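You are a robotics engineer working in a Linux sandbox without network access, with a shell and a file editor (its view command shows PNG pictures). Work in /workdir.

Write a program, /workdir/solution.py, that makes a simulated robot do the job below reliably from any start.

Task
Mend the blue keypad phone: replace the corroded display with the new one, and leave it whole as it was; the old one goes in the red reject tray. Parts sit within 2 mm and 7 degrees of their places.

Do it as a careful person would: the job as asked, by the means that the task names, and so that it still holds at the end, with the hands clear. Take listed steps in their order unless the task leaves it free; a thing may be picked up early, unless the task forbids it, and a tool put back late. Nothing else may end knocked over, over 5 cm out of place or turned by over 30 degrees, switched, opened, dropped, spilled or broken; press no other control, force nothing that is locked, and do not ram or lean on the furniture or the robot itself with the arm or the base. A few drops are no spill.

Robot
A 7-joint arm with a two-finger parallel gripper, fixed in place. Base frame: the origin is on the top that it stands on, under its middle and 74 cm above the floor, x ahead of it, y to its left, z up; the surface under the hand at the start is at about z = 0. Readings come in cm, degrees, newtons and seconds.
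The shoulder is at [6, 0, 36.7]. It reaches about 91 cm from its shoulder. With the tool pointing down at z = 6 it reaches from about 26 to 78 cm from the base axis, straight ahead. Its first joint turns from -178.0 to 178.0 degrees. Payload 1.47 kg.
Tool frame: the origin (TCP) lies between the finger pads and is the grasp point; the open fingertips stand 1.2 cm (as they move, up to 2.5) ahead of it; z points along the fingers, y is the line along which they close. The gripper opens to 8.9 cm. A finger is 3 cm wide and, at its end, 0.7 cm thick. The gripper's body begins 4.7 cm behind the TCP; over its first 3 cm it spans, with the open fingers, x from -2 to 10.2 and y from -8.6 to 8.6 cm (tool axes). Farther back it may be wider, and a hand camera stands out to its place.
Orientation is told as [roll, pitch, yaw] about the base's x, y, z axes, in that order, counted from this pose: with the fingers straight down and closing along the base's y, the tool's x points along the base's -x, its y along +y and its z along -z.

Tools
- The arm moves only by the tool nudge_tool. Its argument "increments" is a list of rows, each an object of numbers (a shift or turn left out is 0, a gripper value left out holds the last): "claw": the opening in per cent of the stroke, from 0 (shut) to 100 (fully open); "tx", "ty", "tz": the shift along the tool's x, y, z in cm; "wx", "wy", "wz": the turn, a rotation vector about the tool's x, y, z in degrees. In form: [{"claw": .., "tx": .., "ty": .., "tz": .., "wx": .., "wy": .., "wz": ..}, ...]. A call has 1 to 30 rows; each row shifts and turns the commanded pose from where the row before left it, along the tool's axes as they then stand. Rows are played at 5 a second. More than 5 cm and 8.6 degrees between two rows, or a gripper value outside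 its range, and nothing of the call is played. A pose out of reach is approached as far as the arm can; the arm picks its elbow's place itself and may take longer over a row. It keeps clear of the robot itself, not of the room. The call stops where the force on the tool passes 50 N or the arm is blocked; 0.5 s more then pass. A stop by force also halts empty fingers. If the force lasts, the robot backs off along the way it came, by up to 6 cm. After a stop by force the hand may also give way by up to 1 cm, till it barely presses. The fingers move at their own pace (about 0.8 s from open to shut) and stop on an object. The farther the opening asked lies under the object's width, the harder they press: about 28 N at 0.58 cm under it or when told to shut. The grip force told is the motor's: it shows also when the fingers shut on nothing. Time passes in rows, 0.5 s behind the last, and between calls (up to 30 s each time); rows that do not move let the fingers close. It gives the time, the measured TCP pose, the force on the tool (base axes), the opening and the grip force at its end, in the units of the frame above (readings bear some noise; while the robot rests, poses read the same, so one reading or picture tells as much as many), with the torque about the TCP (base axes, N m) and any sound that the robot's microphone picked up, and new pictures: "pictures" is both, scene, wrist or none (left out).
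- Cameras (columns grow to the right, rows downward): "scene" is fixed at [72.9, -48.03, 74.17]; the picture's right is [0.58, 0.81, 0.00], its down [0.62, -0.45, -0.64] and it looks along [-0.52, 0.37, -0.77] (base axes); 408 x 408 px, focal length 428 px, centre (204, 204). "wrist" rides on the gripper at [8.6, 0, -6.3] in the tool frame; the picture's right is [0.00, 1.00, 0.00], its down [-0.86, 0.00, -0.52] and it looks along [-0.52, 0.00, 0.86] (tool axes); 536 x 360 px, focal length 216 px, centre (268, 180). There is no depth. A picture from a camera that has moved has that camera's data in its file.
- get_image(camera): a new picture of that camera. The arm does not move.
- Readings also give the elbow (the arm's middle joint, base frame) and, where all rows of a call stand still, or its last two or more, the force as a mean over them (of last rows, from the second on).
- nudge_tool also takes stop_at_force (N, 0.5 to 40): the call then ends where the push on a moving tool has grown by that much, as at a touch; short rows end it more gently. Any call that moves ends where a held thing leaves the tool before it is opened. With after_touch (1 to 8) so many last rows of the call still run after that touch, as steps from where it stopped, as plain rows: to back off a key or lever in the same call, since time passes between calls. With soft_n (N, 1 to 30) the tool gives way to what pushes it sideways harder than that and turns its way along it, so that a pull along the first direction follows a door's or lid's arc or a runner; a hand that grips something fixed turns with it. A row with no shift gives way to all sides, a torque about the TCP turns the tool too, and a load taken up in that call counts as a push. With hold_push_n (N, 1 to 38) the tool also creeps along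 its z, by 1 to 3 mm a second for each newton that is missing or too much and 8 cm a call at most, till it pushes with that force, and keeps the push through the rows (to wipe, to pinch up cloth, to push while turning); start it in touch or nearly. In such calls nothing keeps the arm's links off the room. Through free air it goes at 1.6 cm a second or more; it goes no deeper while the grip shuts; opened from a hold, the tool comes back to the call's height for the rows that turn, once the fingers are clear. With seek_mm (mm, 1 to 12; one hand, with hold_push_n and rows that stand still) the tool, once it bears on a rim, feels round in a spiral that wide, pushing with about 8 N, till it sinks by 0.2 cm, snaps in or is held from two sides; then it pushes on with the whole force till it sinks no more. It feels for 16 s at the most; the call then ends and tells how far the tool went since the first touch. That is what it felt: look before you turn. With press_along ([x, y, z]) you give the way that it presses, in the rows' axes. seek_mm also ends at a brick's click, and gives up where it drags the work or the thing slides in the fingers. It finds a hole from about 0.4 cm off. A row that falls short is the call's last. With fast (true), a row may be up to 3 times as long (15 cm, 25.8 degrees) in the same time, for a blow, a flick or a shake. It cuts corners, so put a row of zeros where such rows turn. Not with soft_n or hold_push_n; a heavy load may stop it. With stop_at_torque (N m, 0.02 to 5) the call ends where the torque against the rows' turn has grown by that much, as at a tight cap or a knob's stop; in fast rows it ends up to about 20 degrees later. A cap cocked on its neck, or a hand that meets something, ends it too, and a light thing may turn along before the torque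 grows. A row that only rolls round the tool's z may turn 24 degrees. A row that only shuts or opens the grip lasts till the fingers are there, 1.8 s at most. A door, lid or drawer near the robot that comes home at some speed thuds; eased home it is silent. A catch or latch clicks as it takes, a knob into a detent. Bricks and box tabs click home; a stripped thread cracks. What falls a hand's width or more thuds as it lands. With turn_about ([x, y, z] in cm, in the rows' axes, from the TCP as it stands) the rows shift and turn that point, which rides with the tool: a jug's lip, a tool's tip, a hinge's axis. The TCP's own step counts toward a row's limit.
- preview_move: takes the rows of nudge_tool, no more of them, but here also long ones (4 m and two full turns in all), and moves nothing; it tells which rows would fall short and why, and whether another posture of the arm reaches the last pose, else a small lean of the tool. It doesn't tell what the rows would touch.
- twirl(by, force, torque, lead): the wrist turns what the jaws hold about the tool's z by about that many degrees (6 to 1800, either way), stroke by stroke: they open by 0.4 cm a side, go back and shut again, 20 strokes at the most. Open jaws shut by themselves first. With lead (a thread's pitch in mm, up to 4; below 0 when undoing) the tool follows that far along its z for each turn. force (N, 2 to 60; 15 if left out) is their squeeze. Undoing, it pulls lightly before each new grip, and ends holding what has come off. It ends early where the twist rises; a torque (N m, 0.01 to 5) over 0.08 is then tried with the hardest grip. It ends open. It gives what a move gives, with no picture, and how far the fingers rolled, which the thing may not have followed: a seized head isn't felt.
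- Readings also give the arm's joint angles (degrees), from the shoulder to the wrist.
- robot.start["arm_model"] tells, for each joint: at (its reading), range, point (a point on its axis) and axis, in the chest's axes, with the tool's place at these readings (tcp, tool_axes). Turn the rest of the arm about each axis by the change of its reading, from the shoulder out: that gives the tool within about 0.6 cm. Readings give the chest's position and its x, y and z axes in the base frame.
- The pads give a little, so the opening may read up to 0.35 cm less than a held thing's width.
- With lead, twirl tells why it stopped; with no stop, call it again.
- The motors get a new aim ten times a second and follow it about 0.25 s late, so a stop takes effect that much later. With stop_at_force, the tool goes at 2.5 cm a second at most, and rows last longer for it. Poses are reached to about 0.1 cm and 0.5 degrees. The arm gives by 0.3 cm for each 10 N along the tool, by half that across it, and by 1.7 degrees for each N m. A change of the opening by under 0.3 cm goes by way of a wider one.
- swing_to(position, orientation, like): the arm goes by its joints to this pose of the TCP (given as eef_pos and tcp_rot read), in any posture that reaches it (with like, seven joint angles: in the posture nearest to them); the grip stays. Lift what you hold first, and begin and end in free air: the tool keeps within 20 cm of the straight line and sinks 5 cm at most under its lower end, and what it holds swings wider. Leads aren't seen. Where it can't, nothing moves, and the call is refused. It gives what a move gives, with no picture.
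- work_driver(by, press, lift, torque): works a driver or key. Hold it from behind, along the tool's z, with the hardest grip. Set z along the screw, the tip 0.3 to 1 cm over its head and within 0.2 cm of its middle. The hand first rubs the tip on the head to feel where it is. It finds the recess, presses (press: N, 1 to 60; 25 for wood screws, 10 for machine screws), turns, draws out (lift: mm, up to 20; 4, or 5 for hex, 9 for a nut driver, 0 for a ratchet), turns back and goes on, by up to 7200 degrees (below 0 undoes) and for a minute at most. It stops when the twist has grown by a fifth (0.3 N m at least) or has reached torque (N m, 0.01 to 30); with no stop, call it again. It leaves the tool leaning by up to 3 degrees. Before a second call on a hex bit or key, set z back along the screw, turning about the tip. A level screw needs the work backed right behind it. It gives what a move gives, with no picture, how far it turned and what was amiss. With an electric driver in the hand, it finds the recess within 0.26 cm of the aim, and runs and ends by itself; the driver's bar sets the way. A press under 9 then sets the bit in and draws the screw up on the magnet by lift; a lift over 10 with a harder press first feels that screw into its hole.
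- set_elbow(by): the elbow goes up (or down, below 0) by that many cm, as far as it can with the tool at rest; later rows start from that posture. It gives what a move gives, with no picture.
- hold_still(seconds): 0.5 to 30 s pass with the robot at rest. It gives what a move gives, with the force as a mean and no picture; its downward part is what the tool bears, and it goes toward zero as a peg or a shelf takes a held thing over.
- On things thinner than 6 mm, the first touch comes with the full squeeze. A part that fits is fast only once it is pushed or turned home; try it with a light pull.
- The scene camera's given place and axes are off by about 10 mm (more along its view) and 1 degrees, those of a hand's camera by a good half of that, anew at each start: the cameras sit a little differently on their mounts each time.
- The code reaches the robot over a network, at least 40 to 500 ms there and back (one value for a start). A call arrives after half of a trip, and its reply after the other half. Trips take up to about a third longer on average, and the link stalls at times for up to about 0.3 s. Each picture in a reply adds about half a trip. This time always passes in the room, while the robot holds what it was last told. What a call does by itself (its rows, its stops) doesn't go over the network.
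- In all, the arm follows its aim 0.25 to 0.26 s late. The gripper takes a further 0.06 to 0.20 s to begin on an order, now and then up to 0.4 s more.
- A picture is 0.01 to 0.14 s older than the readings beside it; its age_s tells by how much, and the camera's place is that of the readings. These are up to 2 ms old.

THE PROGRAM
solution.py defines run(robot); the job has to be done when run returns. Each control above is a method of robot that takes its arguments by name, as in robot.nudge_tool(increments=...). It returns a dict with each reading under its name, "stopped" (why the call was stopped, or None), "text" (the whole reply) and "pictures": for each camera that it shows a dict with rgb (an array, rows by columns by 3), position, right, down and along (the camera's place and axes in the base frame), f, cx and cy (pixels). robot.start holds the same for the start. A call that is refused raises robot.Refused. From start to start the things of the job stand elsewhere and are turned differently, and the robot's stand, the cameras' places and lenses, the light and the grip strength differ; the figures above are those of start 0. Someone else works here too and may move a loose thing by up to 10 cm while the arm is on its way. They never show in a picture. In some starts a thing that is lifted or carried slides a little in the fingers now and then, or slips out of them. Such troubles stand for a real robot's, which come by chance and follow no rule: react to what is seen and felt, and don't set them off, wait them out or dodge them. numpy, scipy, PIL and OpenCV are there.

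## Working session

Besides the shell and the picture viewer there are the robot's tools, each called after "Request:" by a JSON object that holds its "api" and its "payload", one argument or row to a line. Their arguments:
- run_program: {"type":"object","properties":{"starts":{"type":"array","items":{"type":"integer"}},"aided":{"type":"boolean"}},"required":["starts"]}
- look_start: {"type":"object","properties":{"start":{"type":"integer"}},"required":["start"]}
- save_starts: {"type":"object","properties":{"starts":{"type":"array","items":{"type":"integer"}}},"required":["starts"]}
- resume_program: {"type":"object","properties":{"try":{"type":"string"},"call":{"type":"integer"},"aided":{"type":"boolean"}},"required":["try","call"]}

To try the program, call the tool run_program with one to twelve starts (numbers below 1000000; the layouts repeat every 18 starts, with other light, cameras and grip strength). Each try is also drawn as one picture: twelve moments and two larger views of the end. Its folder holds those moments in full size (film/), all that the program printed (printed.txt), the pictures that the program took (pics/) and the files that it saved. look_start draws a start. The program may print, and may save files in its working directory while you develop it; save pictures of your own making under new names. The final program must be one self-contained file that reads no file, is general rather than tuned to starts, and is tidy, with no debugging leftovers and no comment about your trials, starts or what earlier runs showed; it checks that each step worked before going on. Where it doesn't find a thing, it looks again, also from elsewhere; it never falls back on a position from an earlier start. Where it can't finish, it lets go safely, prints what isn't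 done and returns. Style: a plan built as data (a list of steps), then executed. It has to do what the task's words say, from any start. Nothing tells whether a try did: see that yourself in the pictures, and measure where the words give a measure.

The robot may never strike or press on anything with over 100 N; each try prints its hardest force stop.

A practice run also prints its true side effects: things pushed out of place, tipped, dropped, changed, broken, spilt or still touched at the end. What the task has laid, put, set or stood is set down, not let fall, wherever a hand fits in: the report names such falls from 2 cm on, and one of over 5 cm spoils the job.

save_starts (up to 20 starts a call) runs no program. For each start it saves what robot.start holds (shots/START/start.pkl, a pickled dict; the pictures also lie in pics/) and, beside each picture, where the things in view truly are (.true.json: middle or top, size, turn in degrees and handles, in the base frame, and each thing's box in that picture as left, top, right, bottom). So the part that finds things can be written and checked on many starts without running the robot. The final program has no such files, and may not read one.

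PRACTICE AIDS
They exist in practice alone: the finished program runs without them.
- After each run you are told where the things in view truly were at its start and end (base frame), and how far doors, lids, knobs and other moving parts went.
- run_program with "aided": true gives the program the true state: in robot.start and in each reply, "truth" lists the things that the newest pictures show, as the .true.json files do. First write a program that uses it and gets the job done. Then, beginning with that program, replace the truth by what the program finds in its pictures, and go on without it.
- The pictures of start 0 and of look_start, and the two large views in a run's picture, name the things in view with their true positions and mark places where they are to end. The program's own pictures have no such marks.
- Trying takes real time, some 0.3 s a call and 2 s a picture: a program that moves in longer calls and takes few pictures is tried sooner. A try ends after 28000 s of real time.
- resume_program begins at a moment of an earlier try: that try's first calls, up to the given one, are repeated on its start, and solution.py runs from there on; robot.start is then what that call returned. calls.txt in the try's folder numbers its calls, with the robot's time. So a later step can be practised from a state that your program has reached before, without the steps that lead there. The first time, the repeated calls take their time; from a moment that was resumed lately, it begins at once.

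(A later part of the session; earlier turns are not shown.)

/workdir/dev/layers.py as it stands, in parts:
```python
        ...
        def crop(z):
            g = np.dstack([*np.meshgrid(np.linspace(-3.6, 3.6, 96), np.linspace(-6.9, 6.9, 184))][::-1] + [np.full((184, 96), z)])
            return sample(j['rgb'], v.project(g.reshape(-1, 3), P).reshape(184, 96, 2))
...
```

```bash
cd /workdir && sed -n 1080,1480p solution.py
```

```text
    def slides(self, part):
        """Ways for a part to slide, best first, each as its frame turned to face that way and the shifts."""
        core, slides = part.shape.solids[:1] + [(0.7, -0.7), (0.7, -0.7), (0, 0)], []
        sides = (90, 180, 270) if part is self.board else (0, 90, 180, 270)  # the board's speaker lies loose in it
        for side, length in itertools.product(sides, (3.5, 6)):
            facing = part.frame @ pose(yaw=side)
            shifts = twist(np.outer(np.linspace(0, length, 10), [*levelled(facing)[:3, 0], 0, 0, 0]))
            end = shifts[-1] @ part.frame
            stays_up = self.gaps(part, end[None, None, :3, 3]).min() > 1 or distance(end, self.phone.frame) < 11
            if stays_up and not collides(raised(shifts[3:] @ part.frame, 0.6), core, self.obstacles(part)).any():
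                openness = np.minimum(self.gaps(part, place(end[None], part.shape.edges)), 3).mean()
                grippable = any(self.free_grasps(part, levelled(end))) or any(self.free_grasps(part, end))
                slides.append((openness + 3 * grippable + min(polar(end)[1], 26) / 3, facing, shifts))
        return [slide[1:] for slide in sorted(slides, key=lambda slide: -slide[0])]

    def shoves(self, part):
        """Strokes of the shut fingers, as tool poses, that have room and make a part slide."""
        for facing, shifts in self.slides(part):
            rear, flank, _ = np.abs(place(inverse(facing) @ part.frame, part.shape.edges)).max(axis=0)
            for aside, depth, (turn, gap) in itertools.product((0, -0.4, 0.4, -0.8, 0.8), (0.6, 0.1),
                                                               ((90, 1.4), (-90, 1.4), (0, 2), (180, 2))):
                spot = facing @ pose(-rear, aside * flank)
                start = levelled(spot, max(spot[2, 3] - depth, 0.15) + fingertip(0)) @ pose(-gap, yaw=turn) @ DOWN
                if self.has_room(start[None], None, 0)[0] and self.has_room(shifts @ start, part, 0).all():
                    yield shifts @ start


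# ---------------------------------------------------------------- where parts are to go

class Target:
    """A place for a part: the poses that will do, and a test whether the part is there."""
    base = None
    exact = False

    def __init__(self, bench, part):
        self.bench, self.part = bench, part

    def approaches(self, goals, load):
        """Goals at which the hand has room, no two alike, each with the tool pose to carry the load to."""
        bench, grasp = self.bench, load.grasp
        tools = raised(goals @ inverse(grasp.held), 0.1 if self.exact else 0.6)
        goals = goals[bench.has_room(tools, self.part, grasp.grip.width, grasp.opening)
                      & bench.has_room(tools @ BACK, self.part, grasp.opening)
                      & (self.exact | (np.abs(polar(tools)[:, 5]) < 120))]
        while len(goals):
            goal = goals[0]
            over = bench.over(goal @ inverse(load.held), load)
            if over is not None:
                yield goal, over
            apart = np.linalg.norm(goals[:, :3, 3] - goal[:3, 3], axis=1)
            goals = goals[(apart > 0.9) | (goals[:, :3, 0] @ goal[:3, 0] < 0.9)]


class OnTable(Target):
    def goals(self):
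        """Places with a straight way back to the phone first.  The cover leaves the nearest one to the housing."""
        bench, taken = self.bench, []
        if self.part is bench.cover and bench.housing.seated:
            taken = [place(spot, HOUSING.edges) for spot in bench.parking(bench.housing)[:1]]
        goals = bench.parking(self.part, taken)
        if self.part.seat.tool is None or not len(goals):
            return goals
        return goals[np.argsort(~self.lead_home(goals), kind="stable")]

    def lead_home(self, goals):
        """For each goal, whether the part can be held there as it is in its seat, and be brought straight over that."""
        bench, part, seat = self.bench, self.part, self.part.seat
        load, width = Load(part, None, inverse(seat.tool) @ seat.seen), np.ptp(part.shape.edges[:, 1]) + 1
        tools = goals @ inverse(load.held)
        there, home = polar(raised(tools, seat.seen[2, 3] + 2.5)), polar(raised(seat.tool, 2.5))
        easy = bench.has_room(tools, part, width) & (np.abs(there[:, 5]) < max(60, abs(home[5]) + 10))
        for share in np.linspace(0, 0.9, 10):
            if easy.any():
                easy[easy] = bench.passable(from_polar(there[easy] * (1 - share) + home * share), width, load)
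        return easy

    def reached(self):
        frame = self.part.frame
        return frame[2, 3] < 0.25 and tilt(frame) < 3 and self.bench.room(self.part, frame[None])[0] > 1.0


class Aside(OnTable):
    """A short way off from where the part lies now."""

    def __init__(self, bench, part):
        super().__init__(bench, part)
        self.origin = part.frame[:3, 3]

    def goals(self):
        goals = super().goals()
        apart = np.linalg.norm(goals[:, :3, 3] - self.origin, axis=1)
        return goals[(apart > 1) & (apart < 10)]


class OnBase(Target):
    """On top of another part, where the fingers can get below the edges of a thin one."""

    def __init__(self, bench, part):
        super().__init__(bench, part)
        self.base = part.base

    def goals(self):
        return np.array([self.base.frame @ self.base.perch() @ pose(yaw=yaw) for yaw in (0, 180)])

    def reached(self):
        x, y, z = offset(self.goals()[0], self.part.frame)[:3]
        return abs(x) < 1.5 and abs(y) < 1.0 and abs(z) < 0.3 and tilt(self.part.frame) < 3


class InTray(Target):
    def __init__(self, bench, part):
        super().__init__(bench, part)
        self.base = bench.tray

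    def inside(self, frames, margin):
        outline = place(inverse(self.base.frame) @ frames, self.part.shape.edges)
        return (np.abs(outline) < [5.7 - margin, 4.2 - margin, 1.6]).all(axis=(-2, -1))

    def goals(self):
        """Poses near the tray's middle first.  Tipped onto one end, the part can go where the hand must lean."""
        spots = np.array(list(itertools.product(np.arange(-3, 3.1, 0.75), np.arange(-1.5, 1.6, 0.75), [0],
                                                [0], [0], range(0, 360, 30))))
        tips = np.array([0, -10, 10, -20, 20, -30, 30])
        rests = np.array([pose(z=TRAY_FLOOR + 2.2 * np.sin(np.radians(abs(tip))), pitch=tip) for tip in tips])
        level = self.base.frame @ twist(spots)
        turn = np.degrees(np.arccos(np.clip(level[:, :3, 0] @ self.part.frame[:3, 0], -1, 1)))
        cost = (np.hypot(*spots[:, :2].T) + turn / 60)[:, None] + np.abs(tips) / 8
        usable = self.inside(level, 0.7)
        return (level[usable, None] @ rests).reshape(-1, 4, 4)[np.argsort(cost[usable].ravel())]

    def reached(self):
        return self.inside(self.part.frame, -0.3) and self.part.frame[2, 3] > TRAY_FLOOR / 2


class InPhone(Target):
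    exact = True

    def goals(self):
        return (self.bench.phone.frame @ self.part.seat.frame)[None]

    def miss(self, frame):
        """By how much a pose is off the seat: sideways and upward at the worst point, and upward on average."""
        edges = self.part.shape.edges
        shift = place(inverse(self.part.seat.seen) @ frame, edges) - edges
        return np.linalg.norm(shift[:, :2], axis=1).max(), shift[:, 2].max(), shift[:, 2].mean()

    def reached(self):
        return self.part.seated


# ---------------------------------------------------------------- the job

PLAIN, SEEN, MADE_OUT, GLIMPSED = 0.68, 0.62, 0.5, 0.4
# How far a thing may be from where it is believed to be: three shifts and three turns.
FLAT = (0.5, 0.5, 0.01, 0.1, 0.1, 3)
LEVEL = (0.8, 0.8, 0.05, 0.3, 0.3, 6)
BETWEEN = (0.2, 0.1, 0.01, 0.1, 0.1, 1)
SLID = (0.6, 0.1, 0.4, 1.5, 8, 1.5)
TIPPED = (0.2, 0.2, 0.1, 8, 8, 1)
NEARBY = (0.3, 0.3, 0.15, 1.5, 1.5, 2.5)
ANYHOW = (0.6, 0.6, 0.6, 8, 8, 6)
# Spots about the aim at which a part is offered to its seat, one after the other.
AROUND = [(0, 0), (0, 0), (0.07, 0), (-0.07, 0), (0, 0.06), (0, -0.06), (0, 0),
          (0.13, 0), (-0.13, 0), (0.06, 0.06), (-0.06, -0.06), (0.06, -0.06), (-0.06, 0.06)]


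class Mender:
    """Finds, takes and puts the parts, and checks each time that it has worked."""

    def __init__(self, robot):
        self.arm, self.bench = Arm(robot), Bench()
        self.first_pose = self.arm.pose
        self.first_view = self.overview = self.arm.mask(View(robot.start["pictures"]["wrist"], self.arm.wrist))
        self.scene_view = View(robot.start["pictures"]["scene"], self.arm.scene)
        self.load = None

    # ---- getting about

    def way_to(self, goal, width, onward=()):
        """A free route to a pose that the arm can follow, together with the legs onward from it, or None."""
        ways = self.bench.ways(self.arm.pose, goal, width, self.load)
        return next((way for way in itertools.islice(ways, 4) if self.arm.can_drive([*way, *onward])), None)

    def drive(self, way):
        self.arm.drive(way, 2.5 if self.load else 4.4)
        self.check_load()

    def travel(self, goal):
        """Go to a pose by a free route; tells whether there was one."""
        way = self.way_to(goal, self.arm.width)
        if way is not None:
            self.drive(way)
        return way is not None

    def regroup(self, bearing):
        """Take the hand up into free air, at this bearing if it can get there, and straighten the arm."""
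        self.arm.lift_elbow()
        now = polar(self.arm.pose)
        for station in ([bearing, 34, 32, 0, 0, 0], [now[0], 34, 32, 0, 0, now[5]], now + [0, 3, 16, 0, 0, 0]):
            if self.travel(from_polar(np.array(station))):
                self.arm.straighten(self.arm.pose)
                return self.check_load()

    def unwind(self):
        if self.arm.is_wound() and not self.load:
            self.regroup(polar(self.arm.pose)[0])

    def check_load(self):
        if self.load and self.arm.width < self.load.grasp.grip.width - 0.4:
            raise Slip("the part is no longer between the fingers")

    # ---- looking

    def look(self):
        view = self.arm.look(0.35)
        if self.bench.leaflet.frame is not None:
            view.hide(self.bench.leaflet.corners(), 2)
        if self.load:
            view.hide(place(self.arm.pose @ self.load.held, self.load.part.shape.edges), 6)
        return view

    def look_at(self, point, height, apart_from=None):
        """A view of a point from the nearest pose that shows it and its surroundings, or None."""
        height, marks = 7 if self.load else height, np.arange(-12, 12.1, 2)
        spots = np.array(list(itertools.product(point[0] + marks, point[1] + marks, [height],
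                                                [0], [0], range(0, 360, 30))))
        tools = twist(spots) @ DOWN
        eyes = tools @ inverse(self.first_pose) @ self.first_view.frame
        around = point + np.array([(x, y, 0) for x in (-4, 0, 4) for y in (-4, 0, 4)])
        pixels = self.first_view.project(around, eye=eyes)
        hidden = 1 - self.first_view.shows(pixels.reshape(-1, 2)).reshape(len(tools), -1).mean(axis=1)
        cost = (np.linalg.norm(eyes[:, :3, 3] - point, axis=1) + 20 * hidden + np.abs(polar(tools)[:, 5]) / 30
                + np.linalg.norm(pixels[:, 4] - self.first_view.centre, axis=1) / 40
                + 2 * np.maximum(0, 24 - polar(tools)[:, 1]))
        usable = self.bench.passable(tools, STROKE, self.load) & (hidden < 0.5)
        if apart_from is not None:
            usable &= np.linalg.norm(eyes[:, :3, 3] - apart_from.frame[:3, 3], axis=1) > 8
        rays = twist(np.c_[np.linspace(point, eyes[usable, :3, 3], 12)[3:].reshape(-1, 3),
                           np.zeros((9 * usable.sum(), 3))])
        usable[usable] = ~collides(rays, [((-1, 1),) * 3], self.bench.obstacles()).reshape(9, -1)[1:].any(axis=0)
        self.unwind()
        for tool in tools[usable][np.argsort(cost[usable])][:40:5]:
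            if self.travel(tool):
                if not self.load:
                    self.arm.set_opening(STROKE)
                view = self.look()
                self.bench.chart(view)
                return view
        return None

    def confirm(self, thing, view):
        """Whether a view shows a thing about where it is believed to be; corrects its pose if so."""
        spread = FLAT if thing.seated else NEARBY if thing.seat else LEVEL
        frame, score = track(thing.shape, thing.frame, [view], spread)
        thing.sure = score > SEEN
        if thing.sure:
            self.note(thing, frame, [view])
        return thing.sure

    def note(self, thing, frame, views):
        """Take a measured pose as the thing's own, made exact in height where it lies flat."""
        bench, flat = self.bench, thing.resting(frame)
        if flat is not None:
            frame = levelled(polish(thing.shape, flat, views, flat, np.array(FLAT)), flat[2, 3])
        if thing.frame is not None and distance(thing.frame, frame) > 0.8:
            thing.failed_grips.clear()
        thing.frame, thing.sure = frame, True
        if thing is bench.new_display and frame[2, 3] == STAND_TOP:
            bench.stand.frame = levelled(frame)

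    def close_up(self, part, expected):
        """Pose of a part between the fingers.  Its expected height and tilt stand unless it has plainly slid."""
        view = self.arm.picture("wrist", 1.0)
        frame, score = track(part.shape, expected, [view], BETWEEN)
        if not part.seated:
            slid, slid_score = track(part.shape, frame, [view], SLID)
            blur = 0.17, 2, 1.5 if part.seat.latches else 2.5
            if slid_score > score + 0.025 and np.abs(offset(expected, slid)[2:5] / blur).max() > 1:
                frame, score = slid, slid_score
        if score < MADE_OUT:
            raise Trouble(f"the {part.name} cannot be made out between the fingers")
        return frame

    def candidates(self, thing, view, heights, spread, count):
        """Poses of a thing that a view suggests, best first.  Neither the tray nor a look-alike is taken for it."""
        tray = self.bench.tray
        if view is None:
            return []
        if thing is not tray and thing.shape.clue == tray.shape.clue:
            view.hide(tray.corners(), 2)
        found = search(thing.shapes[0], view, heights, spread, count)
        if thing.frame is not None:
            found += [track(thing.shape, thing.frame, [view], spread)]
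            found += [fit for shape in thing.shapes[1:] for fit in search_near(shape, view, thing.frame, spread)]
        if thing.shape in LOOK_ALIKE:
            found = [fit for fit in found if fit[1] > quality(LOOK_ALIKE[thing.shape], fit[0], [view])]
        return sorted(found, key=lambda fit: -fit[1])

    def likely_spots(self, thing, heights):
        """Points to look at for a thing, and from how high: its last place, hints from afar, then all around."""
        if thing.frame is not None:
            yield thing.frame[:3, 3], 10
        afar = self.arm.picture("scene")
        if self.bench.leaflet.frame is not None:
            afar.hide(self.bench.leaflet.corners(), 2)
        for view in (afar, self.overview):
            for frame, score in search(thing.shapes[0], view, heights, LEVEL, 2)[:1]:
                if score > GLIMPSED:
                    yield frame[:3, 3], 10
        for spot in ((0, 0), (17, 3), (-20, 0), (0, -12), (-20, -12), (17, -12), (20, 14), (-35, 0), (30, 0)):
            yield place(self.bench.phone.frame, np.array([[*spot, 0]]))[0], 18

    def pin_down(self, thing, frames, views, spread):
        """Whether close views bear out one of these poses.  Notes it if so; a flat one wins a near tie."""
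        frame, score, shape = best_fit((*track(shape, frame, views, spread), shape)
                                       for shape in thing.shapes for frame in frames)
        if score <= SEEN:
            return False
        thing.shape = shape
        for share in (1, 1, 0.5):
            frame, score = track(thing.shape, frame, views, np.multiply(spread, share))
        flat, flat_score = best_fit(track(thing.shape, levelled(frame, level), views, LEVEL) for level in thing.levels)
        self.note(thing, flat if flat_score > score - 0.05 else frame, views)
        return True

    def find(self, thing):
        """Search for a thing until two close views agree on its pose."""
        heights, spread = ((0, 0.6, 1.3, 2.0, 2.7, 3.5), ANYHOW) if thing.seat else ((0,), LEVEL)
        for point, height in self.likely_spots(thing, heights):
            for _ in range(3):
                first = self.look_at(point, height)
                found = self.candidates(thing, first, heights, spread, 3)
                if not found or found[0][1] < GLIMPSED:
                    break
                moved = np.linalg.norm(found[0][0][:2, 3] - point[:2])
                point, was_close, height = found[0][0][:3, 3], height == 10 and moved < 4, 10
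                if was_close:
                    second = self.look_at(point, height, first)
                    again = self.candidates(thing, second, heights, spread, 2)
                    frames = [frame for frame, _ in found + again]
                    frames += [crossing([frames[0], frame], [first, second]) for frame, _ in again[:1]]
                    if self.pin_down(thing, frames, [first, second] if second else [first], spread):
                        return
                    break
        raise Lost(f"the {thing.name} was not found")

    # ---- the first look round

    def rise_over(self, point):
        """Go above a point, higher than anything on the bench, with the arm straight and the camera outward."""
        arm, start, goal = self.arm, polar(self.arm.pose), polar(pose(*point) @ DOWN)
        over = np.r_[goal[0], max(goal[1], 31), 32, 0, 0, 0]
        self.drive(legs([start, np.r_[start[0], max(start[1], 31), max(start[2], 32), start[3:]]]))
        if not (arm.is_wound() and arm.straighten(from_polar(over))):
            up = polar(arm.pose)
            self.drive(legs([up, np.r_[over[:2], up[2:]], over]))

    def scan_from(self, point):
        """Look around from high above a point for the phone and the leaflet."""
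        bench, arm = self.bench, self.arm
        self.rise_over(point)
        overhead = arm.pose
        for turn in (0, 70, -70):
            arm.move(overhead @ pose(yaw=turn), 4)
            view = arm.look()
            for thing in (bench.phone, bench.leaflet):
                found = search(thing.shape, view, [0], LEVEL, 4) if thing.frame is None else []
                if found and found[0][1] > PLAIN:
                    thing.frame = levelled(found[0][0])
                    if thing is bench.phone:
                        self.overview = view
                        view.learn_table(thing.frame)
                        self.scene_view.learn_table(thing.frame)
            if bench.phone.frame is not None and bench.leaflet.frame is not None:
                return

    def find_phone(self):
        """Look for the phone where the first pictures hint at it, then in the middle of the scene."""
        hints = [hint for view in (self.first_view, self.scene_view) for hint in search(PHONE, view, [0], LEVEL, 2)]
        points = [frame[:3, 3] for frame, score in sorted(hints, key=lambda hint: -hint[1])[:1] if score > SEEN]
        for point in points + [self.scene_view.lift(self.scene_view.centre[None], 0)[0]]:
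            self.scan_from(point)
            if self.bench.phone.frame is not None:
                return
        raise Lost("the phone was not found")

    def survey(self):
        """Measure the phone closely, the camera's own error with it, and chart the free table around it."""
        bench, views = self.bench, [self.overview]
        self.unwind()
        bearing, radius = polar(bench.phone.frame @ DOWN)[:2]
        for aside, out, height, turn in ((0, 5, 19, 0), (-2, 2, 11, 90), (0, 2, 9, 0), (2, 2, 11, -90)):
            station = np.array([bearing + np.degrees(aside / radius), max(radius, 22) + out, height, 0, 0, turn])
            if self.travel(from_polar(station)):
                views.append(self.arm.look())
        phone = calibrate(views, bench.phone.frame)
        if len(views) < 3 or quality(PHONE, phone, views) < SEEN:
            raise Trouble("the phone could not be measured")
        bench.phone.frame = max((phone, phone @ pose(yaw=180)),
                                key=lambda frame: quality(COVER, frame @ bench.cover.seat.frame, views[1:]))
```

```bash
cd /workdir && sed -n 1480,1898p solution.py
```

```text
                                key=lambda frame: quality(COVER, frame @ bench.cover.seat.frame, views[1:]))
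        for part in (bench.cover, bench.housing, bench.board, bench.old_display):
            part.frame = bench.phone.frame @ part.seat.frame
            part.sure = part.seated = True
        if bench.leaflet.frame is not None:
            bench.leaflet.frame = levelled(track(LEAFLET, bench.leaflet.frame, views, LEVEL)[0])
        for view in views:
            bench.chart(view)
            if bench.leaflet.frame is not None:
                view.hide(bench.leaflet.corners(), 2)

    def locate(self, name):
        self.find(getattr(self.bench, name))

    # ---- taking

    def options(self, part, target):
        """Grasps that might do, best first, each with the place to bring the part to: the target or a halfway stop."""
        options, halfway, flat = [], self.resting_place(part), part.lies_flat()
        for cost, grasp in self.bench.free_grasps(part, part.frame):
            tool, suitable = self.bench.phone.frame @ part.seat.frame @ inverse(grasp.held), part.seat.suits(grasp.grip)
            if part.seated:
                cost += 10 * (abs(polar(tool)[5]) > 110) + 20 * (not suitable)
            if not target.exact or (flat and suitable and tool[:3, 0] @ part.seat.tool[:3, 0] > 0):
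                options.append((cost, grasp, target))
            if not isinstance(target, type(halfway)) and len(part.dead_ends) < 8:
                options.append((cost + 7, grasp, halfway))
        return [option[1:] for option in sorted(options, key=lambda option: option[0])]

    def choose(self, part, target):
        """The best grasp and stop with which the part can be taken and brought on, and the way to it; or None."""
        bench, arm, goals, tries = self.bench, self.arm, {}, 0
        for grasp, stop in self.options(part, target):
            tool, load = part.frame @ grasp.frame, Load(part, grasp, grasp.held)
            clear = bench.over(tool, load, tool[:3, 2])
            if clear is None or not bench.passable((tool @ BACK)[None], grasp.opening, None)[0]:
                continue
            if stop not in goals:
                goals[stop] = stop.goals()
            places = list(itertools.islice(stop.approaches(goals[stop], load), 4))
            if not places:
                continue
            if abs(arm.width - grasp.opening) > 0.3:
                arm.set_opening(grasp.opening)
            there_and_back = [tool[None], clear[None]]
            way = self.way_to(tool @ BACK, grasp.opening, there_and_back)
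            for goal, over in places if way is not None else ():
                carry = next(bench.ways(clear, over, grasp.grip.width, load), None)
                if carry is not None and arm.can_drive([*way, clear[None], *carry, (goal @ inverse(grasp.held))[None]]):
                    return grasp, way, stop
            tries += 1
            if tries == 30:
                break
        return None

    def learn_seat(self, part, grasp):
        """Measure a seat by the part between the open fingers, unless that has been knocked out of its place."""
        seat, target, frame = part.seat, InPhone(self.bench, part), self.close_up(part, part.frame)
        seat.seen = target.goals()[0]
        if seat.latches or target.miss(frame)[0] < 0.15:
            seat.seen = frame
        seat.tool = seat.seen @ grasp.frame

    def take(self, part, grasp, way):
        """Go to the part, look at it once more, grip it and lift it."""
        arm, grip, expected = self.arm, grasp.grip, part.frame
        part.failed_grips.append((grip, expected @ grasp.frame))
        arm.set_opening(grasp.opening)
        self.drive(way)
        if not self.confirm(part, self.look()) or distance(part.frame, expected) > 0.8:
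            raise Trouble(f"the {part.name} is not where it was")
        tool, part.sure = part.frame @ grasp.frame, False
        arm.move(tool @ pose(z=-2.0))
        touched = arm.reach_in(tool) if part.lies_flat() and not grip.feel else arm.feel(tool, tool[:3, 2], 0.4)
        miss = offset(tool, arm.pose)
        if miss[2] < (-0.3 if touched else min(-0.3, 1.3 * grip.tip)):
            raise Trouble(f"the fingers did not get down beside the {part.name}")
        if part.seat.seen is None:
            self.learn_seat(part, grasp)
        part.seated = False
        arm.set_opening(grip.width - 0.6)
        if not -0.35 < arm.width - grip.width < 0.45:
            arm.set_opening(grasp.opening)
            raise Trouble(f"the fingers did not close on the {part.name}")
        self.load = Load(part, grasp, pose(x=-miss[0], z=-miss[2]) @ grasp.held)
        part.failed_grips.clear()
        clear = self.bench.over(arm.pose, self.load, tool[:3, 2])
        arm.move(arm.pose @ pose(z=-1.0), 0.12)
        self.check_load()
        if clear is not None:
            arm.move(clear, 0.5)

    # ---- putting

    def carry(self, target):
        """Bring the load over the best free goal of the target, straightening the arm if it must; gives that goal."""
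        self.load.part.frame = self.arm.pose @ self.load.held
        for second_try in range(1 + self.arm.is_wound()):
            if second_try or self.arm.is_strained():
                self.regroup(polar(self.arm.pose)[0])
            for goal, over in itertools.islice(target.approaches(self.arm.handy_first(target.goals()), self.load), 6):
                if self.travel(over):
                    return goal
        raise Trouble(f"there is no way to carry the {self.load.part.name} to its place")

    def measure_load(self):
        """Look how the load sits between the fingers now; gives its pose in the tool's frame."""
        part, grasp, held = self.load
        self.load = Load(part, grasp, inverse(self.arm.pose) @ self.close_up(part, self.arm.pose @ held))
        return self.load.held

    def is_down(self, goal, held):
        """Whether the load's lowest point is about as low as it is at a goal."""
        now, wanted = place(np.array([self.arm.pose @ held, goal]), self.load.part.shape.edges)[..., 2].min(axis=1)
        return now < wanted + 0.7

    def put(self, target):
        """Set the load down at the target and let go of it.

        An early touch means that it has slid in the fingers, or else that something has been moved into the way.
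        """
        bench, part, in_doubt = self.bench, self.load.part, []
        for _ in range(3):
            while in_doubt:
                self.find(in_doubt.pop())
            goal = self.carry(target)
            if target.base is bench.tray:
                before = bench.tray.frame
                if not self.confirm(bench.tray, self.look()):
                    self.find(bench.tray)
                if distance(before, bench.tray.frame) > 0.5:
                    continue
            tool = goal @ inverse(self.load.held)
            touched = self.arm.feel(tool, SINK, 0.6)
            self.check_load()
            if touched and (self.is_down(goal, self.load.held) or self.is_down(goal, self.measure_load())):
                self.release()
                self.arm.move(self.arm.pose @ BACK, 0.7)
                self.confirm(part, self.look())
                return
            self.arm.move(raised(tool, CRUISE + 0.2))
            movable = [target.base] if target.base else [bench.new_display, bench.tray]
            in_doubt = [thing for thing in movable if thing is not part and not thing.seated]
        raise Trouble(f"the {part.name} could not be set down")

    def release(self, push=0.0):
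        part, grasp, held = self.load
        part.frame, self.load = self.arm.pose @ held, None
        self.arm.set_opening(grasp.opening, push)

    def fit(self, target):
        """Put the load into its seat in the phone, and check that it lies there as it did, and has latched."""
        arm, part = self.arm, self.load.part
        wanted = arm.latches + part.seat.latches
        self.carry(target)
        self.insert(target)
        if part.seat.latches and arm.latches < wanted:
            arm.sink(0.7, 12)
        self.release(0.15 * part.seat.latches)
        part.frame = self.close_up(part, part.seat.seen)
        aside, above, _ = target.miss(part.frame)
        arm.move(arm.pose @ BACK, 0.7)
        self.confirm(part, self.look())
        if not part.seat.latches:
            part.seated = aside < 0.13 and -0.3 < above < 0.11
        elif aside < 0.25 and above < 0.6:
            part.seated = arm.latches >= wanted or self.press_home(part, wanted)
        if not part.seated:
            raise Trouble(f"the {part.name} does not lie in its seat")

    def insert(self, target):
        """Lower the load into its seat, at the aim and then at spots around it, until it goes all the way.

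        The housing is offered only once: where it stops short, its rim may have tipped the board.
        """
        arm, (part, grasp, _) = self.arm, self.load
        clear, play = (1.0, 0.35) if part.seat.latches else (0.5, 0.07)
        for aside in AROUND[:1] if part is self.bench.housing else AROUND:
            held, goal = self.measure_load(), part.seat.seen @ pose(*aside)
            tools = raised(target.goals() @ inverse(held) @ pose(y=held[1, 3]), 0.15)
            if not self.bench.has_room(tools, part, grasp.grip.width, grasp.opening)[0]:
                raise Trouble(f"the {part.name} has slid too far in the fingers")
            arm.line_up(raised(goal, clear), held)
            arm.sink(clear + 0.4)
            self.check_load()
            above_rib = arm.pose[2, 3] - fingertip(grasp.grip.width) - goal[2, 3] - part.seat.rib
            if min(target.miss(arm.pose @ held)[2], above_rib) < play:
                return
            arm.move(raised(arm.pose, clear + 0.2), 0.15)
        raise Trouble(f"the {part.name} does not go into its seat")

    def press_home(self, part, wanted):
        """Press a part down with the shut fingertips; tells whether the wanted count of latches is then reached."""
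        arm, top = self.arm, part.shape.solids[:, 2, 1].max()
        tool = min((part.seat.seen @ pose(z=top + fingertip(0), yaw=side) @ DOWN for side in (0, 180)),
                   key=lambda tool: abs(polar(tool)[5]))
        if self.travel(raised(tool, 2.0)):
            arm.set_opening(0)
            for force in (20, 32):
                if arm.latches < wanted:
                    arm.feel(tool, SINK, 1.6, force)
            arm.move(raised(tool, 2.0))
        return arm.latches >= wanted

    # ---- mishaps

    def resting_place(self, part):
        return (OnBase if part.base else OnTable)(self.bench, part)

    def lose_load(self):
        """Open the fingers, and count the part as one to be looked for somewhere below them."""
        part = self.load.part
        self.release()
        part.frame, part.sure = levelled(part.frame), False

    def unload(self):
        """Set the load down on its resting place, or else right below the hand, but never let it go in the air."""
        arm, (part, _, held) = self.arm, self.load
        for _ in range(3):
            try:
                return self.put(self.resting_place(part))
            except Slip:
                raise
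            except Trouble:
                if not self.load:
                    return None
            if arm.feel(raised(arm.pose, -(arm.pose @ held)[2, 3]), SINK, 0.3):
                return self.lose_load()
            with contextlib.suppress(Blocked):
                self.work_free()
        raise Trouble(f"the {part.name} could not be set down and is still in the hand")

    def shove(self, part):
        """Slide a part that cannot be gripped where it lies away from what it leans on or lies next to."""
        arm = self.arm
        for stroke in itertools.islice(self.bench.shoves(part), 12):
            way = self.way_to(raised(stroke[0], 5), arm.width, [stroke[:1], stroke[1:]])
            if way is not None:
                self.drive(way)
                arm.set_opening(0)
                if arm.feel(stroke[0], SINK, 0):
                    arm.move(raised(arm.pose, 0.2))
                arm.play(arm.rows(line(arm.pose, stroke[-1] @ inverse(stroke[0]) @ arm.pose, 0.3)), stop_at_force=6)
                return arm.move(raised(arm.pose, 5), 0.7)

    def make_room(self, part):
        """Help a part that cannot be gripped: take the housing away from beside the board, or slide the part."""
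        housing = self.bench.housing
        part.failed_grips.clear()
        crowded = part is self.bench.board and collides(part.frame, BOARD.solids, boxes(*housing.solids()), 1.5)[0]
        if not (crowded and part.frame[2, 3] < 1.5 and self.shift(housing, Aside(self.bench, housing))):
            self.shove(part)

    def back_off(self):
        """Draw the empty hand back along its axis until it is clear of everything."""
        tools = self.arm.pose @ twist(np.outer(np.arange(0, 4.1, 0.5), [0, 0, -1, 0, 0, 0]))
        self.arm.move(tools[np.argmax([*self.bench.passable(tools[:-1], self.arm.width, None), True])], 0.7)

    def work_free(self):
        """Ease a blocked arm some way outward, up and back toward upright, by whatever path has room."""
        now = polar(self.arm.pose)
        relief = np.r_[0, 6, 10, -now[3:5], -np.clip(now[5], -40, 40)]
        for shares in RANDOM.uniform(size=(30, 6)):
            leg = from_polar(steps(now, now + shares * relief))
            if self.bench.passable(leg, self.arm.width, self.load).all():
                return self.arm.follow(leg)

    def recover(self, trouble):
        """After a mishap, end with empty fingers above the bench."""
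        if self.load and not isinstance(trouble, Slip):
            with contextlib.suppress(Slip):
                self.unload()
        if self.load:
            self.lose_load()
        for _ in range(2):
            with contextlib.suppress(Trouble):
                self.back_off()
                if isinstance(trouble, Blocked):
                    self.work_free()
                return

    # ---- the steps

    def ascertain(self, part):
        if not (part.sure or part.seated):
            self.find(part)

    def shift(self, part, target):
        """Bring a part to the target, or halfway where one grasp will not do for both ends; tells whether it could."""
        self.ascertain(part)
        self.unwind()
        choice = self.choose(part, target)
        if choice is None:
            self.regroup(polar(part.frame @ DOWN)[0])
            choice = self.choose(part, target)
        if choice is None:
            return False
        grasp, way, stop = choice
        if stop is not target:
            part.dead_ends.append(part.frame)
        self.take(part, grasp, way)
        (self.fit if stop.exact else self.put)(stop)
        return True

    def transfer(self, name, destination):
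        """Move a part until it is seen to be at its destination."""
        part = getattr(self.bench, name)
        target = destination(self.bench, part)
        for _ in range(4):
            self.ascertain(part)
            if target.reached():
                return
            stubborn = part.may_slide() and len(part.failed_grips) > 2
            if stubborn or not self.shift(part, target):
                part.sure = False
                if part.may_slide():
                    self.make_room(part)
                raise Trouble(f"there is no way to take hold of the {part.name}")
        raise Trouble(f"the {part.name} has not come to its place")

    def sees_in_seat(self, part):
        """Whether a part is seen to lie flat in its seat, from where the hand is or else from other sides."""
        views, seat = [self.look()], part.seat.seen
        for doubts in range(3):
            if doubts:
                views += filter(None, [self.look_at(seat[:3, 3], 8, views[-1])])
            frame, score = track(part.shape, seat, views[-2:], TIPPED)
            if score > MADE_OUT and distance(frame, seat) < 0.2 and tilt(frame) < 4.5:
                return True
        return False

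    def restore(self, name, holder_name):
        """Put a part that lies loose in another back into it, by way of its resting place, if it has jumped out."""
        part, holder = getattr(self.bench, name), getattr(self.bench, holder_name).seat
        part.seat.seen, part.seat.tool = holder.seen @ inverse(holder.frame) @ part.seat.frame, holder.tool
        for _ in range(4):
            if self.sees_in_seat(part):
                return
            part.seated = part.sure = False
            part.frame = part.seat.seen if part.frame is None else part.frame
            self.transfer(name, type(self.resting_place(part)))
            self.transfer(name, InPhone)
        raise Trouble(f"the {name} does not stay in its seat")

    def gather_battery(self):
        """Get the battery out of the way if it has fallen out of the housing, and can be seen and gripped."""
        housing, battery = self.bench.housing, self.bench.battery
        self.ascertain(housing)
        with contextlib.suppress(Lost):
            if housing.shape is EMPTY_HOUSING:
                self.find(battery)
                if not self.resting_place(battery).reached():
                    self.shift(battery, self.resting_place(battery))

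    def seat_anew(self, name):
        """Take up a part that may have been knocked out of its seat, and put it in again."""
        part = getattr(self.bench, name)
        part.seated = part.sure = False
        self.transfer(name, InPhone)

    def stand_clear(self):
        """Lift the open hand well above the work."""
        station = polar(self.arm.pose)
        self.arm.set_opening(STROKE)
        self.travel(from_polar(np.r_[station[0], max(station[1], 28), max(station[2], 18), 0, 0, 0]))

    def perform(self, step):
        """Do a step, and try it again whatever slips or shifts.  A mishap over the phone calls for its repairs."""
        vain_searches = 0
        for tries_left in reversed(range(step.tries)):
            try:
                return step.action(self, *step.arguments)
            except (Trouble, self.arm.robot.Refused) as trouble:
                site = levelled(self.arm.pose)
                self.recover(trouble)
                vain_searches += isinstance(trouble, Lost)
                if not tries_left or vain_searches == 3:
                    raise
                print(f"Trying again: {trouble}.")
            for repair in step.repairs:
                if distance(site, self.bench.phone.frame) < 11:
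                    self.perform(repair)


Step = namedtuple("Step", "title tries action arguments repairs", defaults=((), ()))
SPEAKER_CHECK = Step("see that the speaker lies in its ring", 8, Mender.restore, ("speaker", "board"))
BATTERY_RESCUE = Step("pick up the battery if it has fallen out", 8, Mender.gather_battery)
HOUSING_OUT = Step("take out the inner housing", 12, Mender.transfer, ("housing", OnTable), [BATTERY_RESCUE])
BOARD_ANEW = Step("put the circuit board on its pins anew", 12, Mender.seat_anew, ("board",))
PLAN = [
    Step("find the phone", 2, Mender.find_phone),
    Step("measure the phone and the room around it", 2, Mender.survey),
    Step("find the new display", 3, Mender.locate, ("new_display",)),
    Step("find the reject tray", 3, Mender.locate, ("tray",)),
    Step("take off the battery cover", 12, Mender.transfer, ("cover", OnTable)),
    HOUSING_OUT,
    Step("lift out the circuit board", 12, Mender.transfer, ("board", OnBase)),
    Step("put the corroded display in the reject tray", 12, Mender.transfer, ("old_display", InTray)),
    Step("seat the new display", 16, Mender.transfer, ("new_display", InPhone)),
    Step("put the circuit board back on its pins", 12, Mender.transfer, ("board", InPhone)),
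    SPEAKER_CHECK,
    Step("snap the inner housing back", 12, Mender.transfer, ("housing", InPhone),
         [BATTERY_RESCUE, HOUSING_OUT, BOARD_ANEW, SPEAKER_CHECK]),
    Step("see that the battery lies in its bay", 8, Mender.restore, ("battery", "housing")),
    Step("snap the battery cover back", 12, Mender.transfer, ("cover", InPhone)),
    Step("move the hand clear", 2, Mender.stand_clear),
]


def run(robot):
    mender = Mender(robot)
    for index, step in enumerate(PLAN):
        try:
            mender.perform(step)
        except (Trouble, robot.Refused) as trouble:
            print(f"Stopped: {trouble}.")
            print("Not done:", "; ".join(later.title for later in PLAN[index:]) + ".")
            return
        print(f"Done: {step.title}.")
```

```bash
cd /workdir && cat dev/layers.py; python dev/layers.py /tmp/l1.png runs/086_start40[1-6]; python dev/layers.py /tmp/l2.png runs/086_start40[7-9] runs/086_start41*; ls runs/086_start401
```

```text
"""montage of the last picture of each layer in the phone: python dev/layers.py out.png run..."""
import sys, glob, json, re, os
sys.path.insert(0, '/workdir')
from final import *
from PIL import Image
PH = {0:(35,-10,0),1:(17.7,-24.7,135),2:(10.6,-24.7,135),3:(10.6,-24.7,135),4:(25,-10,180),5:(10.6,-24.7,135),6:(24.7,10.6,-135),7:(10.6,-24.7,135),8:(17.7,-24.7,135),
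      9:(24.7,17.7,-135),10:(24.7,17.7,-135),11:(10,-35,-90),12:(17.7,-24.7,135),13:(17.7,-24.7,135),14:(14.1,-28.3,135),15:(17.7,-24.7,135),16:(35,10,0),17:(30,-5,180)}
cells, W = [], 12 // len(os.environ.get("L", "012"))
for run in sys.argv[2:]:
    n = int(run.split('start')[1]); x, y, yaw = PH[n % 18]; P = pose(x, y, 0, yaw=yaw)
    best = {}
    for f in sorted(glob.glob(f'{run}/pics/*_wrist.png'), key=lambda f: int(os.path.basename(f).split('_')[0])):
        j = json.load(open(f[:-3] + 'json')); j['rgb'] = np.array(Image.open(f).convert('RGB'))
        v = View(j, Camera(), 0.5)
        eye = inverse(P) @ v.frame
        if np.linalg.norm(eye[:2, 3]) > 13 or eye[2, 3] > 17.5 or abs(eye[1, 3]) > 2.5 or eye[2, 3] < 13.3: continue
        def crop(z):
            g = np.dstack([*np.meshgrid(np.linspace(-3.6, 3.6, 96), np.linspace(-6.9, 6.9, 184))][::-1] + [np.full((184, 96), z)])
            return sample(j['rgb'], v.project(g.reshape(-1, 3), P).reshape(184, 96, 2))
        c = crop(2.6).astype(float); t = tones(c)
        red = ((t[..., 0] > 0.5) & (t[..., 1] > -0.35))[20:160, 22:74].mean(); purple = ((t[..., 0] > 0.12) & (t[..., 1] > 0.1))[90:160, 22:74].mean(); blue = (t[..., 0] < -0.2)[20:160, 22:74].mean()
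        k = 3 if blue > 0.5 else 2 if purple > 0.15 else 1 if red > 0.25 else 0
        best[k] = (crop([2.4, 2.6, 3.4, 4.0][k]), os.path.basename(f).split('_')[0])
    row = []
    for k in map(int, os.environ.get("L", "012")):
        im, name = best.get(k, (np.zeros((184, 96, 3), np.uint8), '-'))
        im = np.vstack([np.zeros((16, 96, 3), np.uint8), im]); cv2.putText(im, f'{n}:{name}', (2, 12), 0, 0.42, (255, 255, 0), 1); row.append(im)
    cells.append(np.hstack(row + [np.full((200, 10, 3), 255, np.uint8)]))
while len(cells) % W: cells.append(np.zeros_like(cells[0]))
Image.fromarray(np.vstack([np.hstack(cells[i:i + W]) for i in range(0, len(cells), W)])).save(sys.argv[1])
calls.txt
film
film.png
pics
printed.txt
solution.py
```

View /tmp/l1.png

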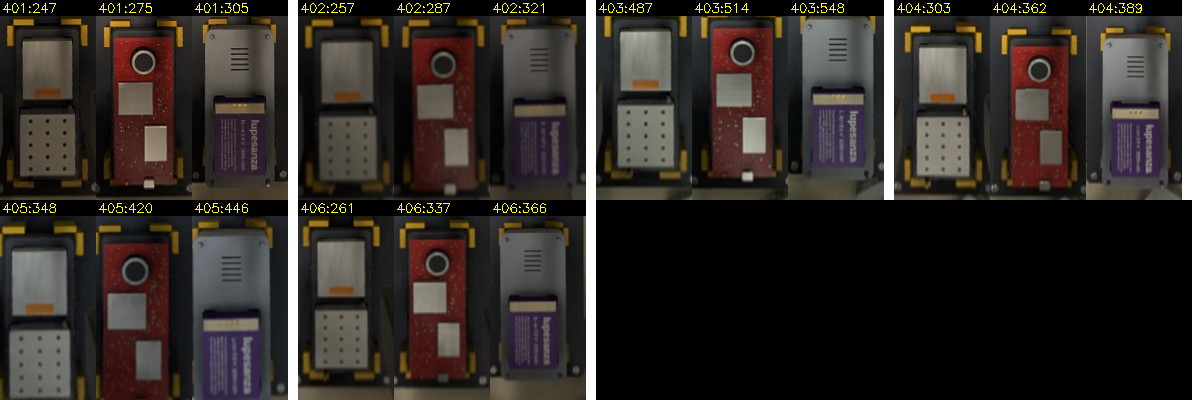

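View /tmp/l2.png

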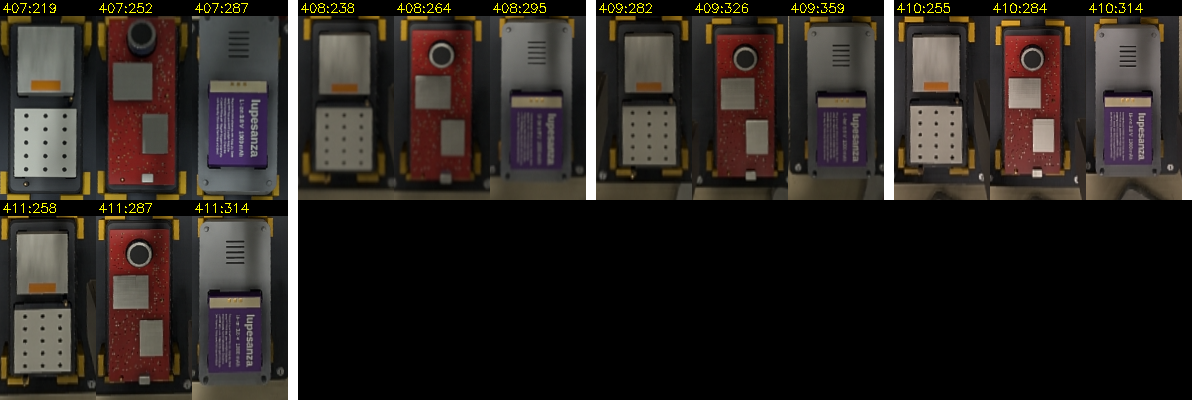

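View /workdir/runs/086_start407/film.png

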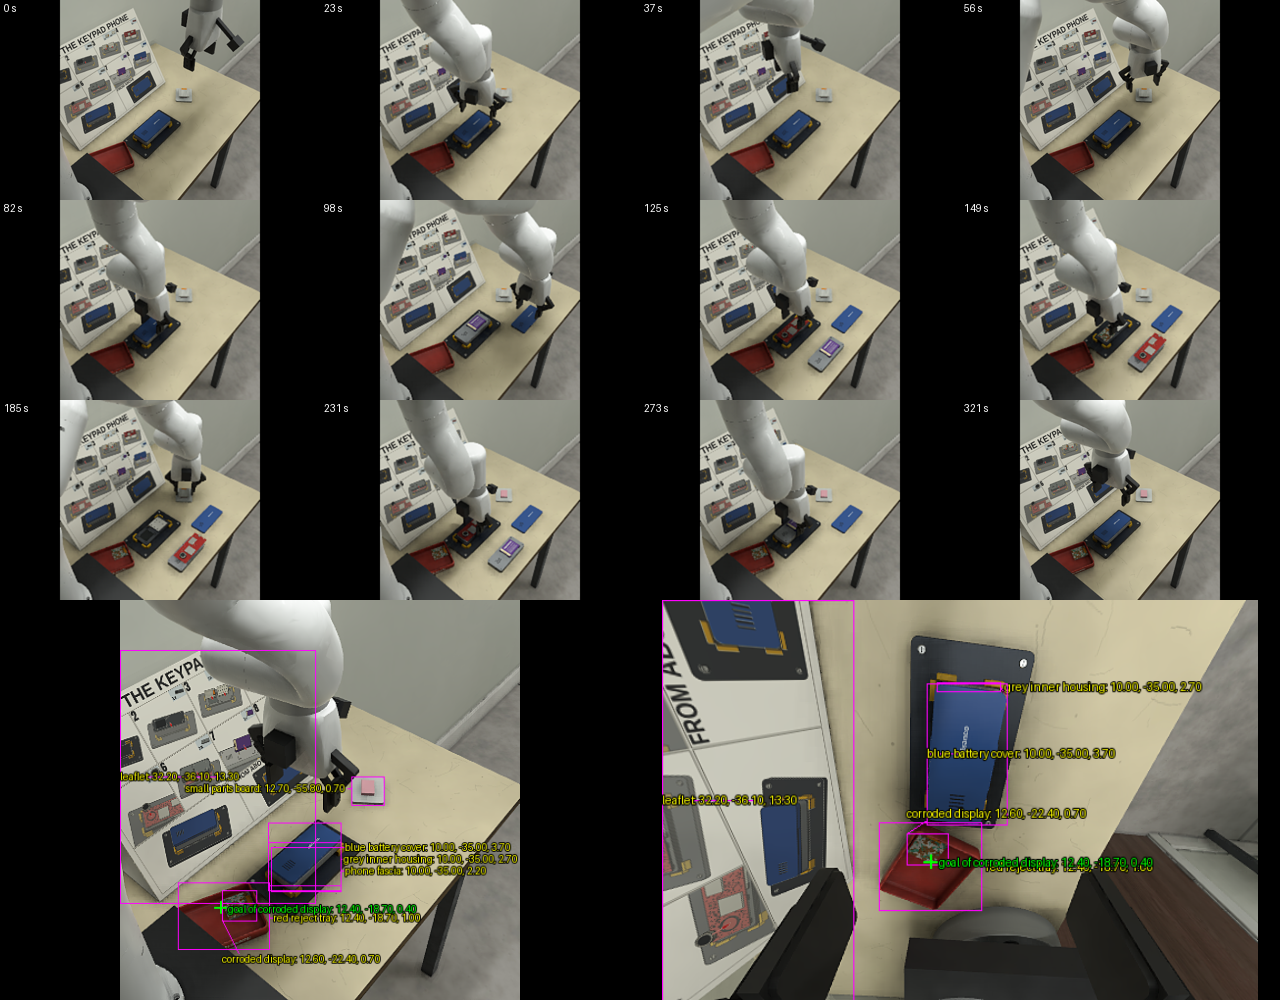

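```bash
cd /workdir && ls runs/086_start407/pics | grep png | tr '\n' ' '; python - <<'E'
from PIL import Image
import glob,os
fs=sorted(glob.glob('/workdir/runs/086_start407/pics/*_wrist.png'),key=lambda f:int(os.path.basename(f).split('_')[0]))
ims=[Image.open(f).convert('RGB').resize((214,144)) for f in fs]
from PIL import ImageDraw
W=7
M=Image.new('RGB',(214*W,144*((len(ims)+W-1)//W)))
for i,(im,f) in enumerate(zip(ims,fs)):
    ImageDraw.Draw(im).text((2,2),os.path.basename(f).split('_')[0],fill='yellow')
    M.paste(im,(214*(i%W),144*(i//W)))
M.save('/tmp/m.png')
E
```

```text
000_scene.png 000_wrist.png 009_wrist.png 013_wrist.png 020_wrist.png 027_wrist.png 034_wrist.png 035_scene.png 053_wrist.png 058_wrist.png 065_wrist.png 066_scene.png 073_wrist.png 078_wrist.png 086_wrist.png 094_wrist.png 108_wrist.png 115_wrist.png 120_wrist.png 132_wrist.png 139_wrist.png 143_wrist.png 155_wrist.png 162_wrist.png 165_wrist.png 177_wrist.png 184_wrist.png 193_wrist.png 208_wrist.png 216_wrist.png 219_wrist.png 225_wrist.png 239_wrist.png 249_wrist.png 251_wrist.png 252_wrist.png 259_wrist.png 273_wrist.png 284_wrist.png 286_wrist.png 287_wrist.png 293_wrist.png 307_wrist.png 319_wrist.png 321_wrist.png 
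```

View /tmp/m.png

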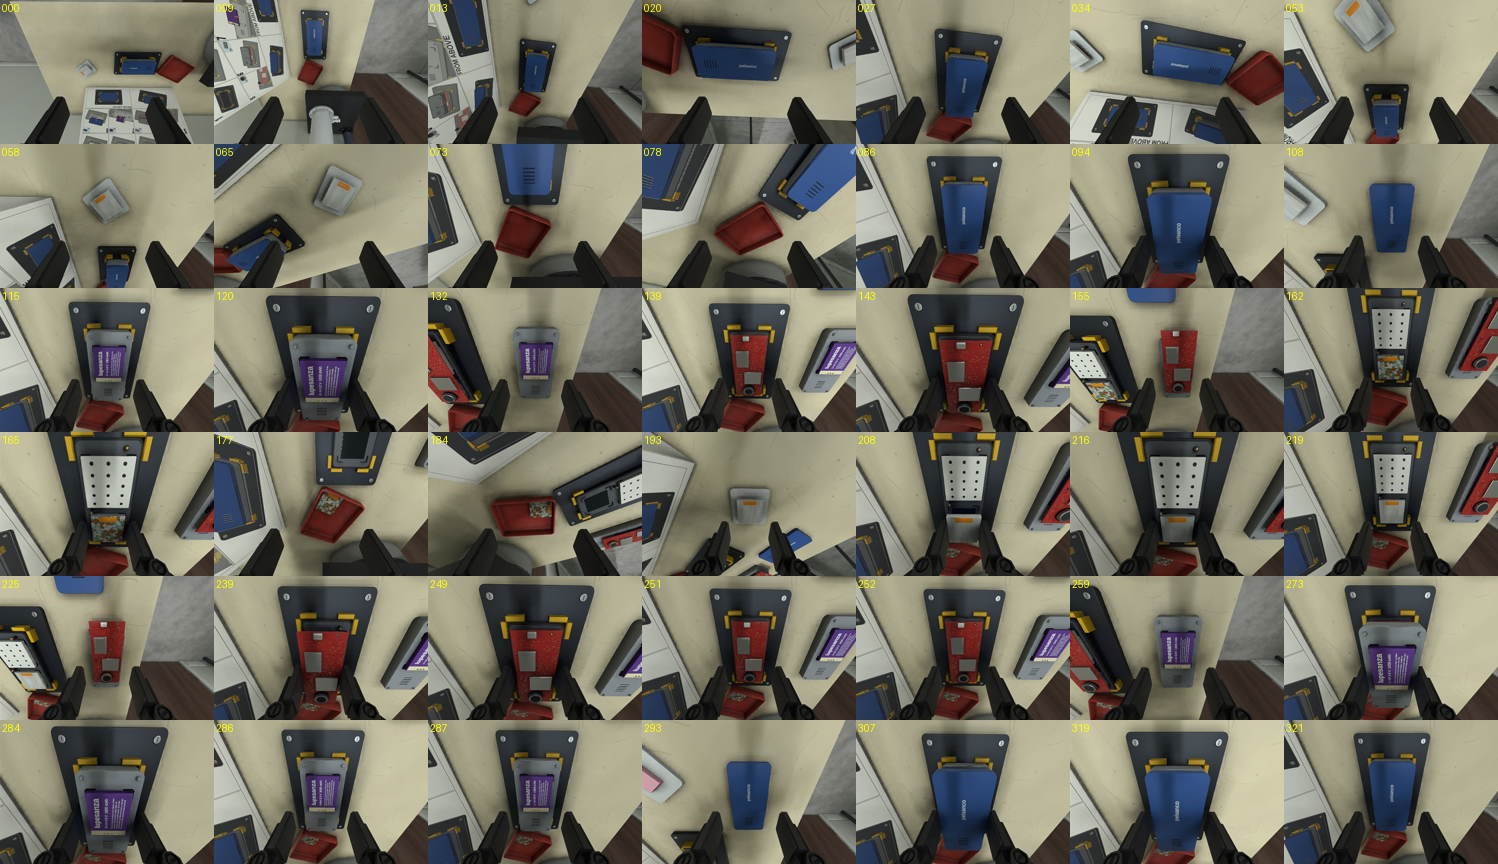

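```bash
cd /workdir && python - <<'E'
from PIL import Image
M=Image.new('RGB',(800,660))
for i,n in enumerate(('139','252')):
    im=Image.open(f'/workdir/runs/086_start407/pics/{n}_wrist.png').convert('RGB').crop((200,90,333,310)).resize((400,660),Image.LANCZOS)
    M.paste(im,(400*i,0))
M.save('/tmp/m.png')
E
```

```text
(no output)
```

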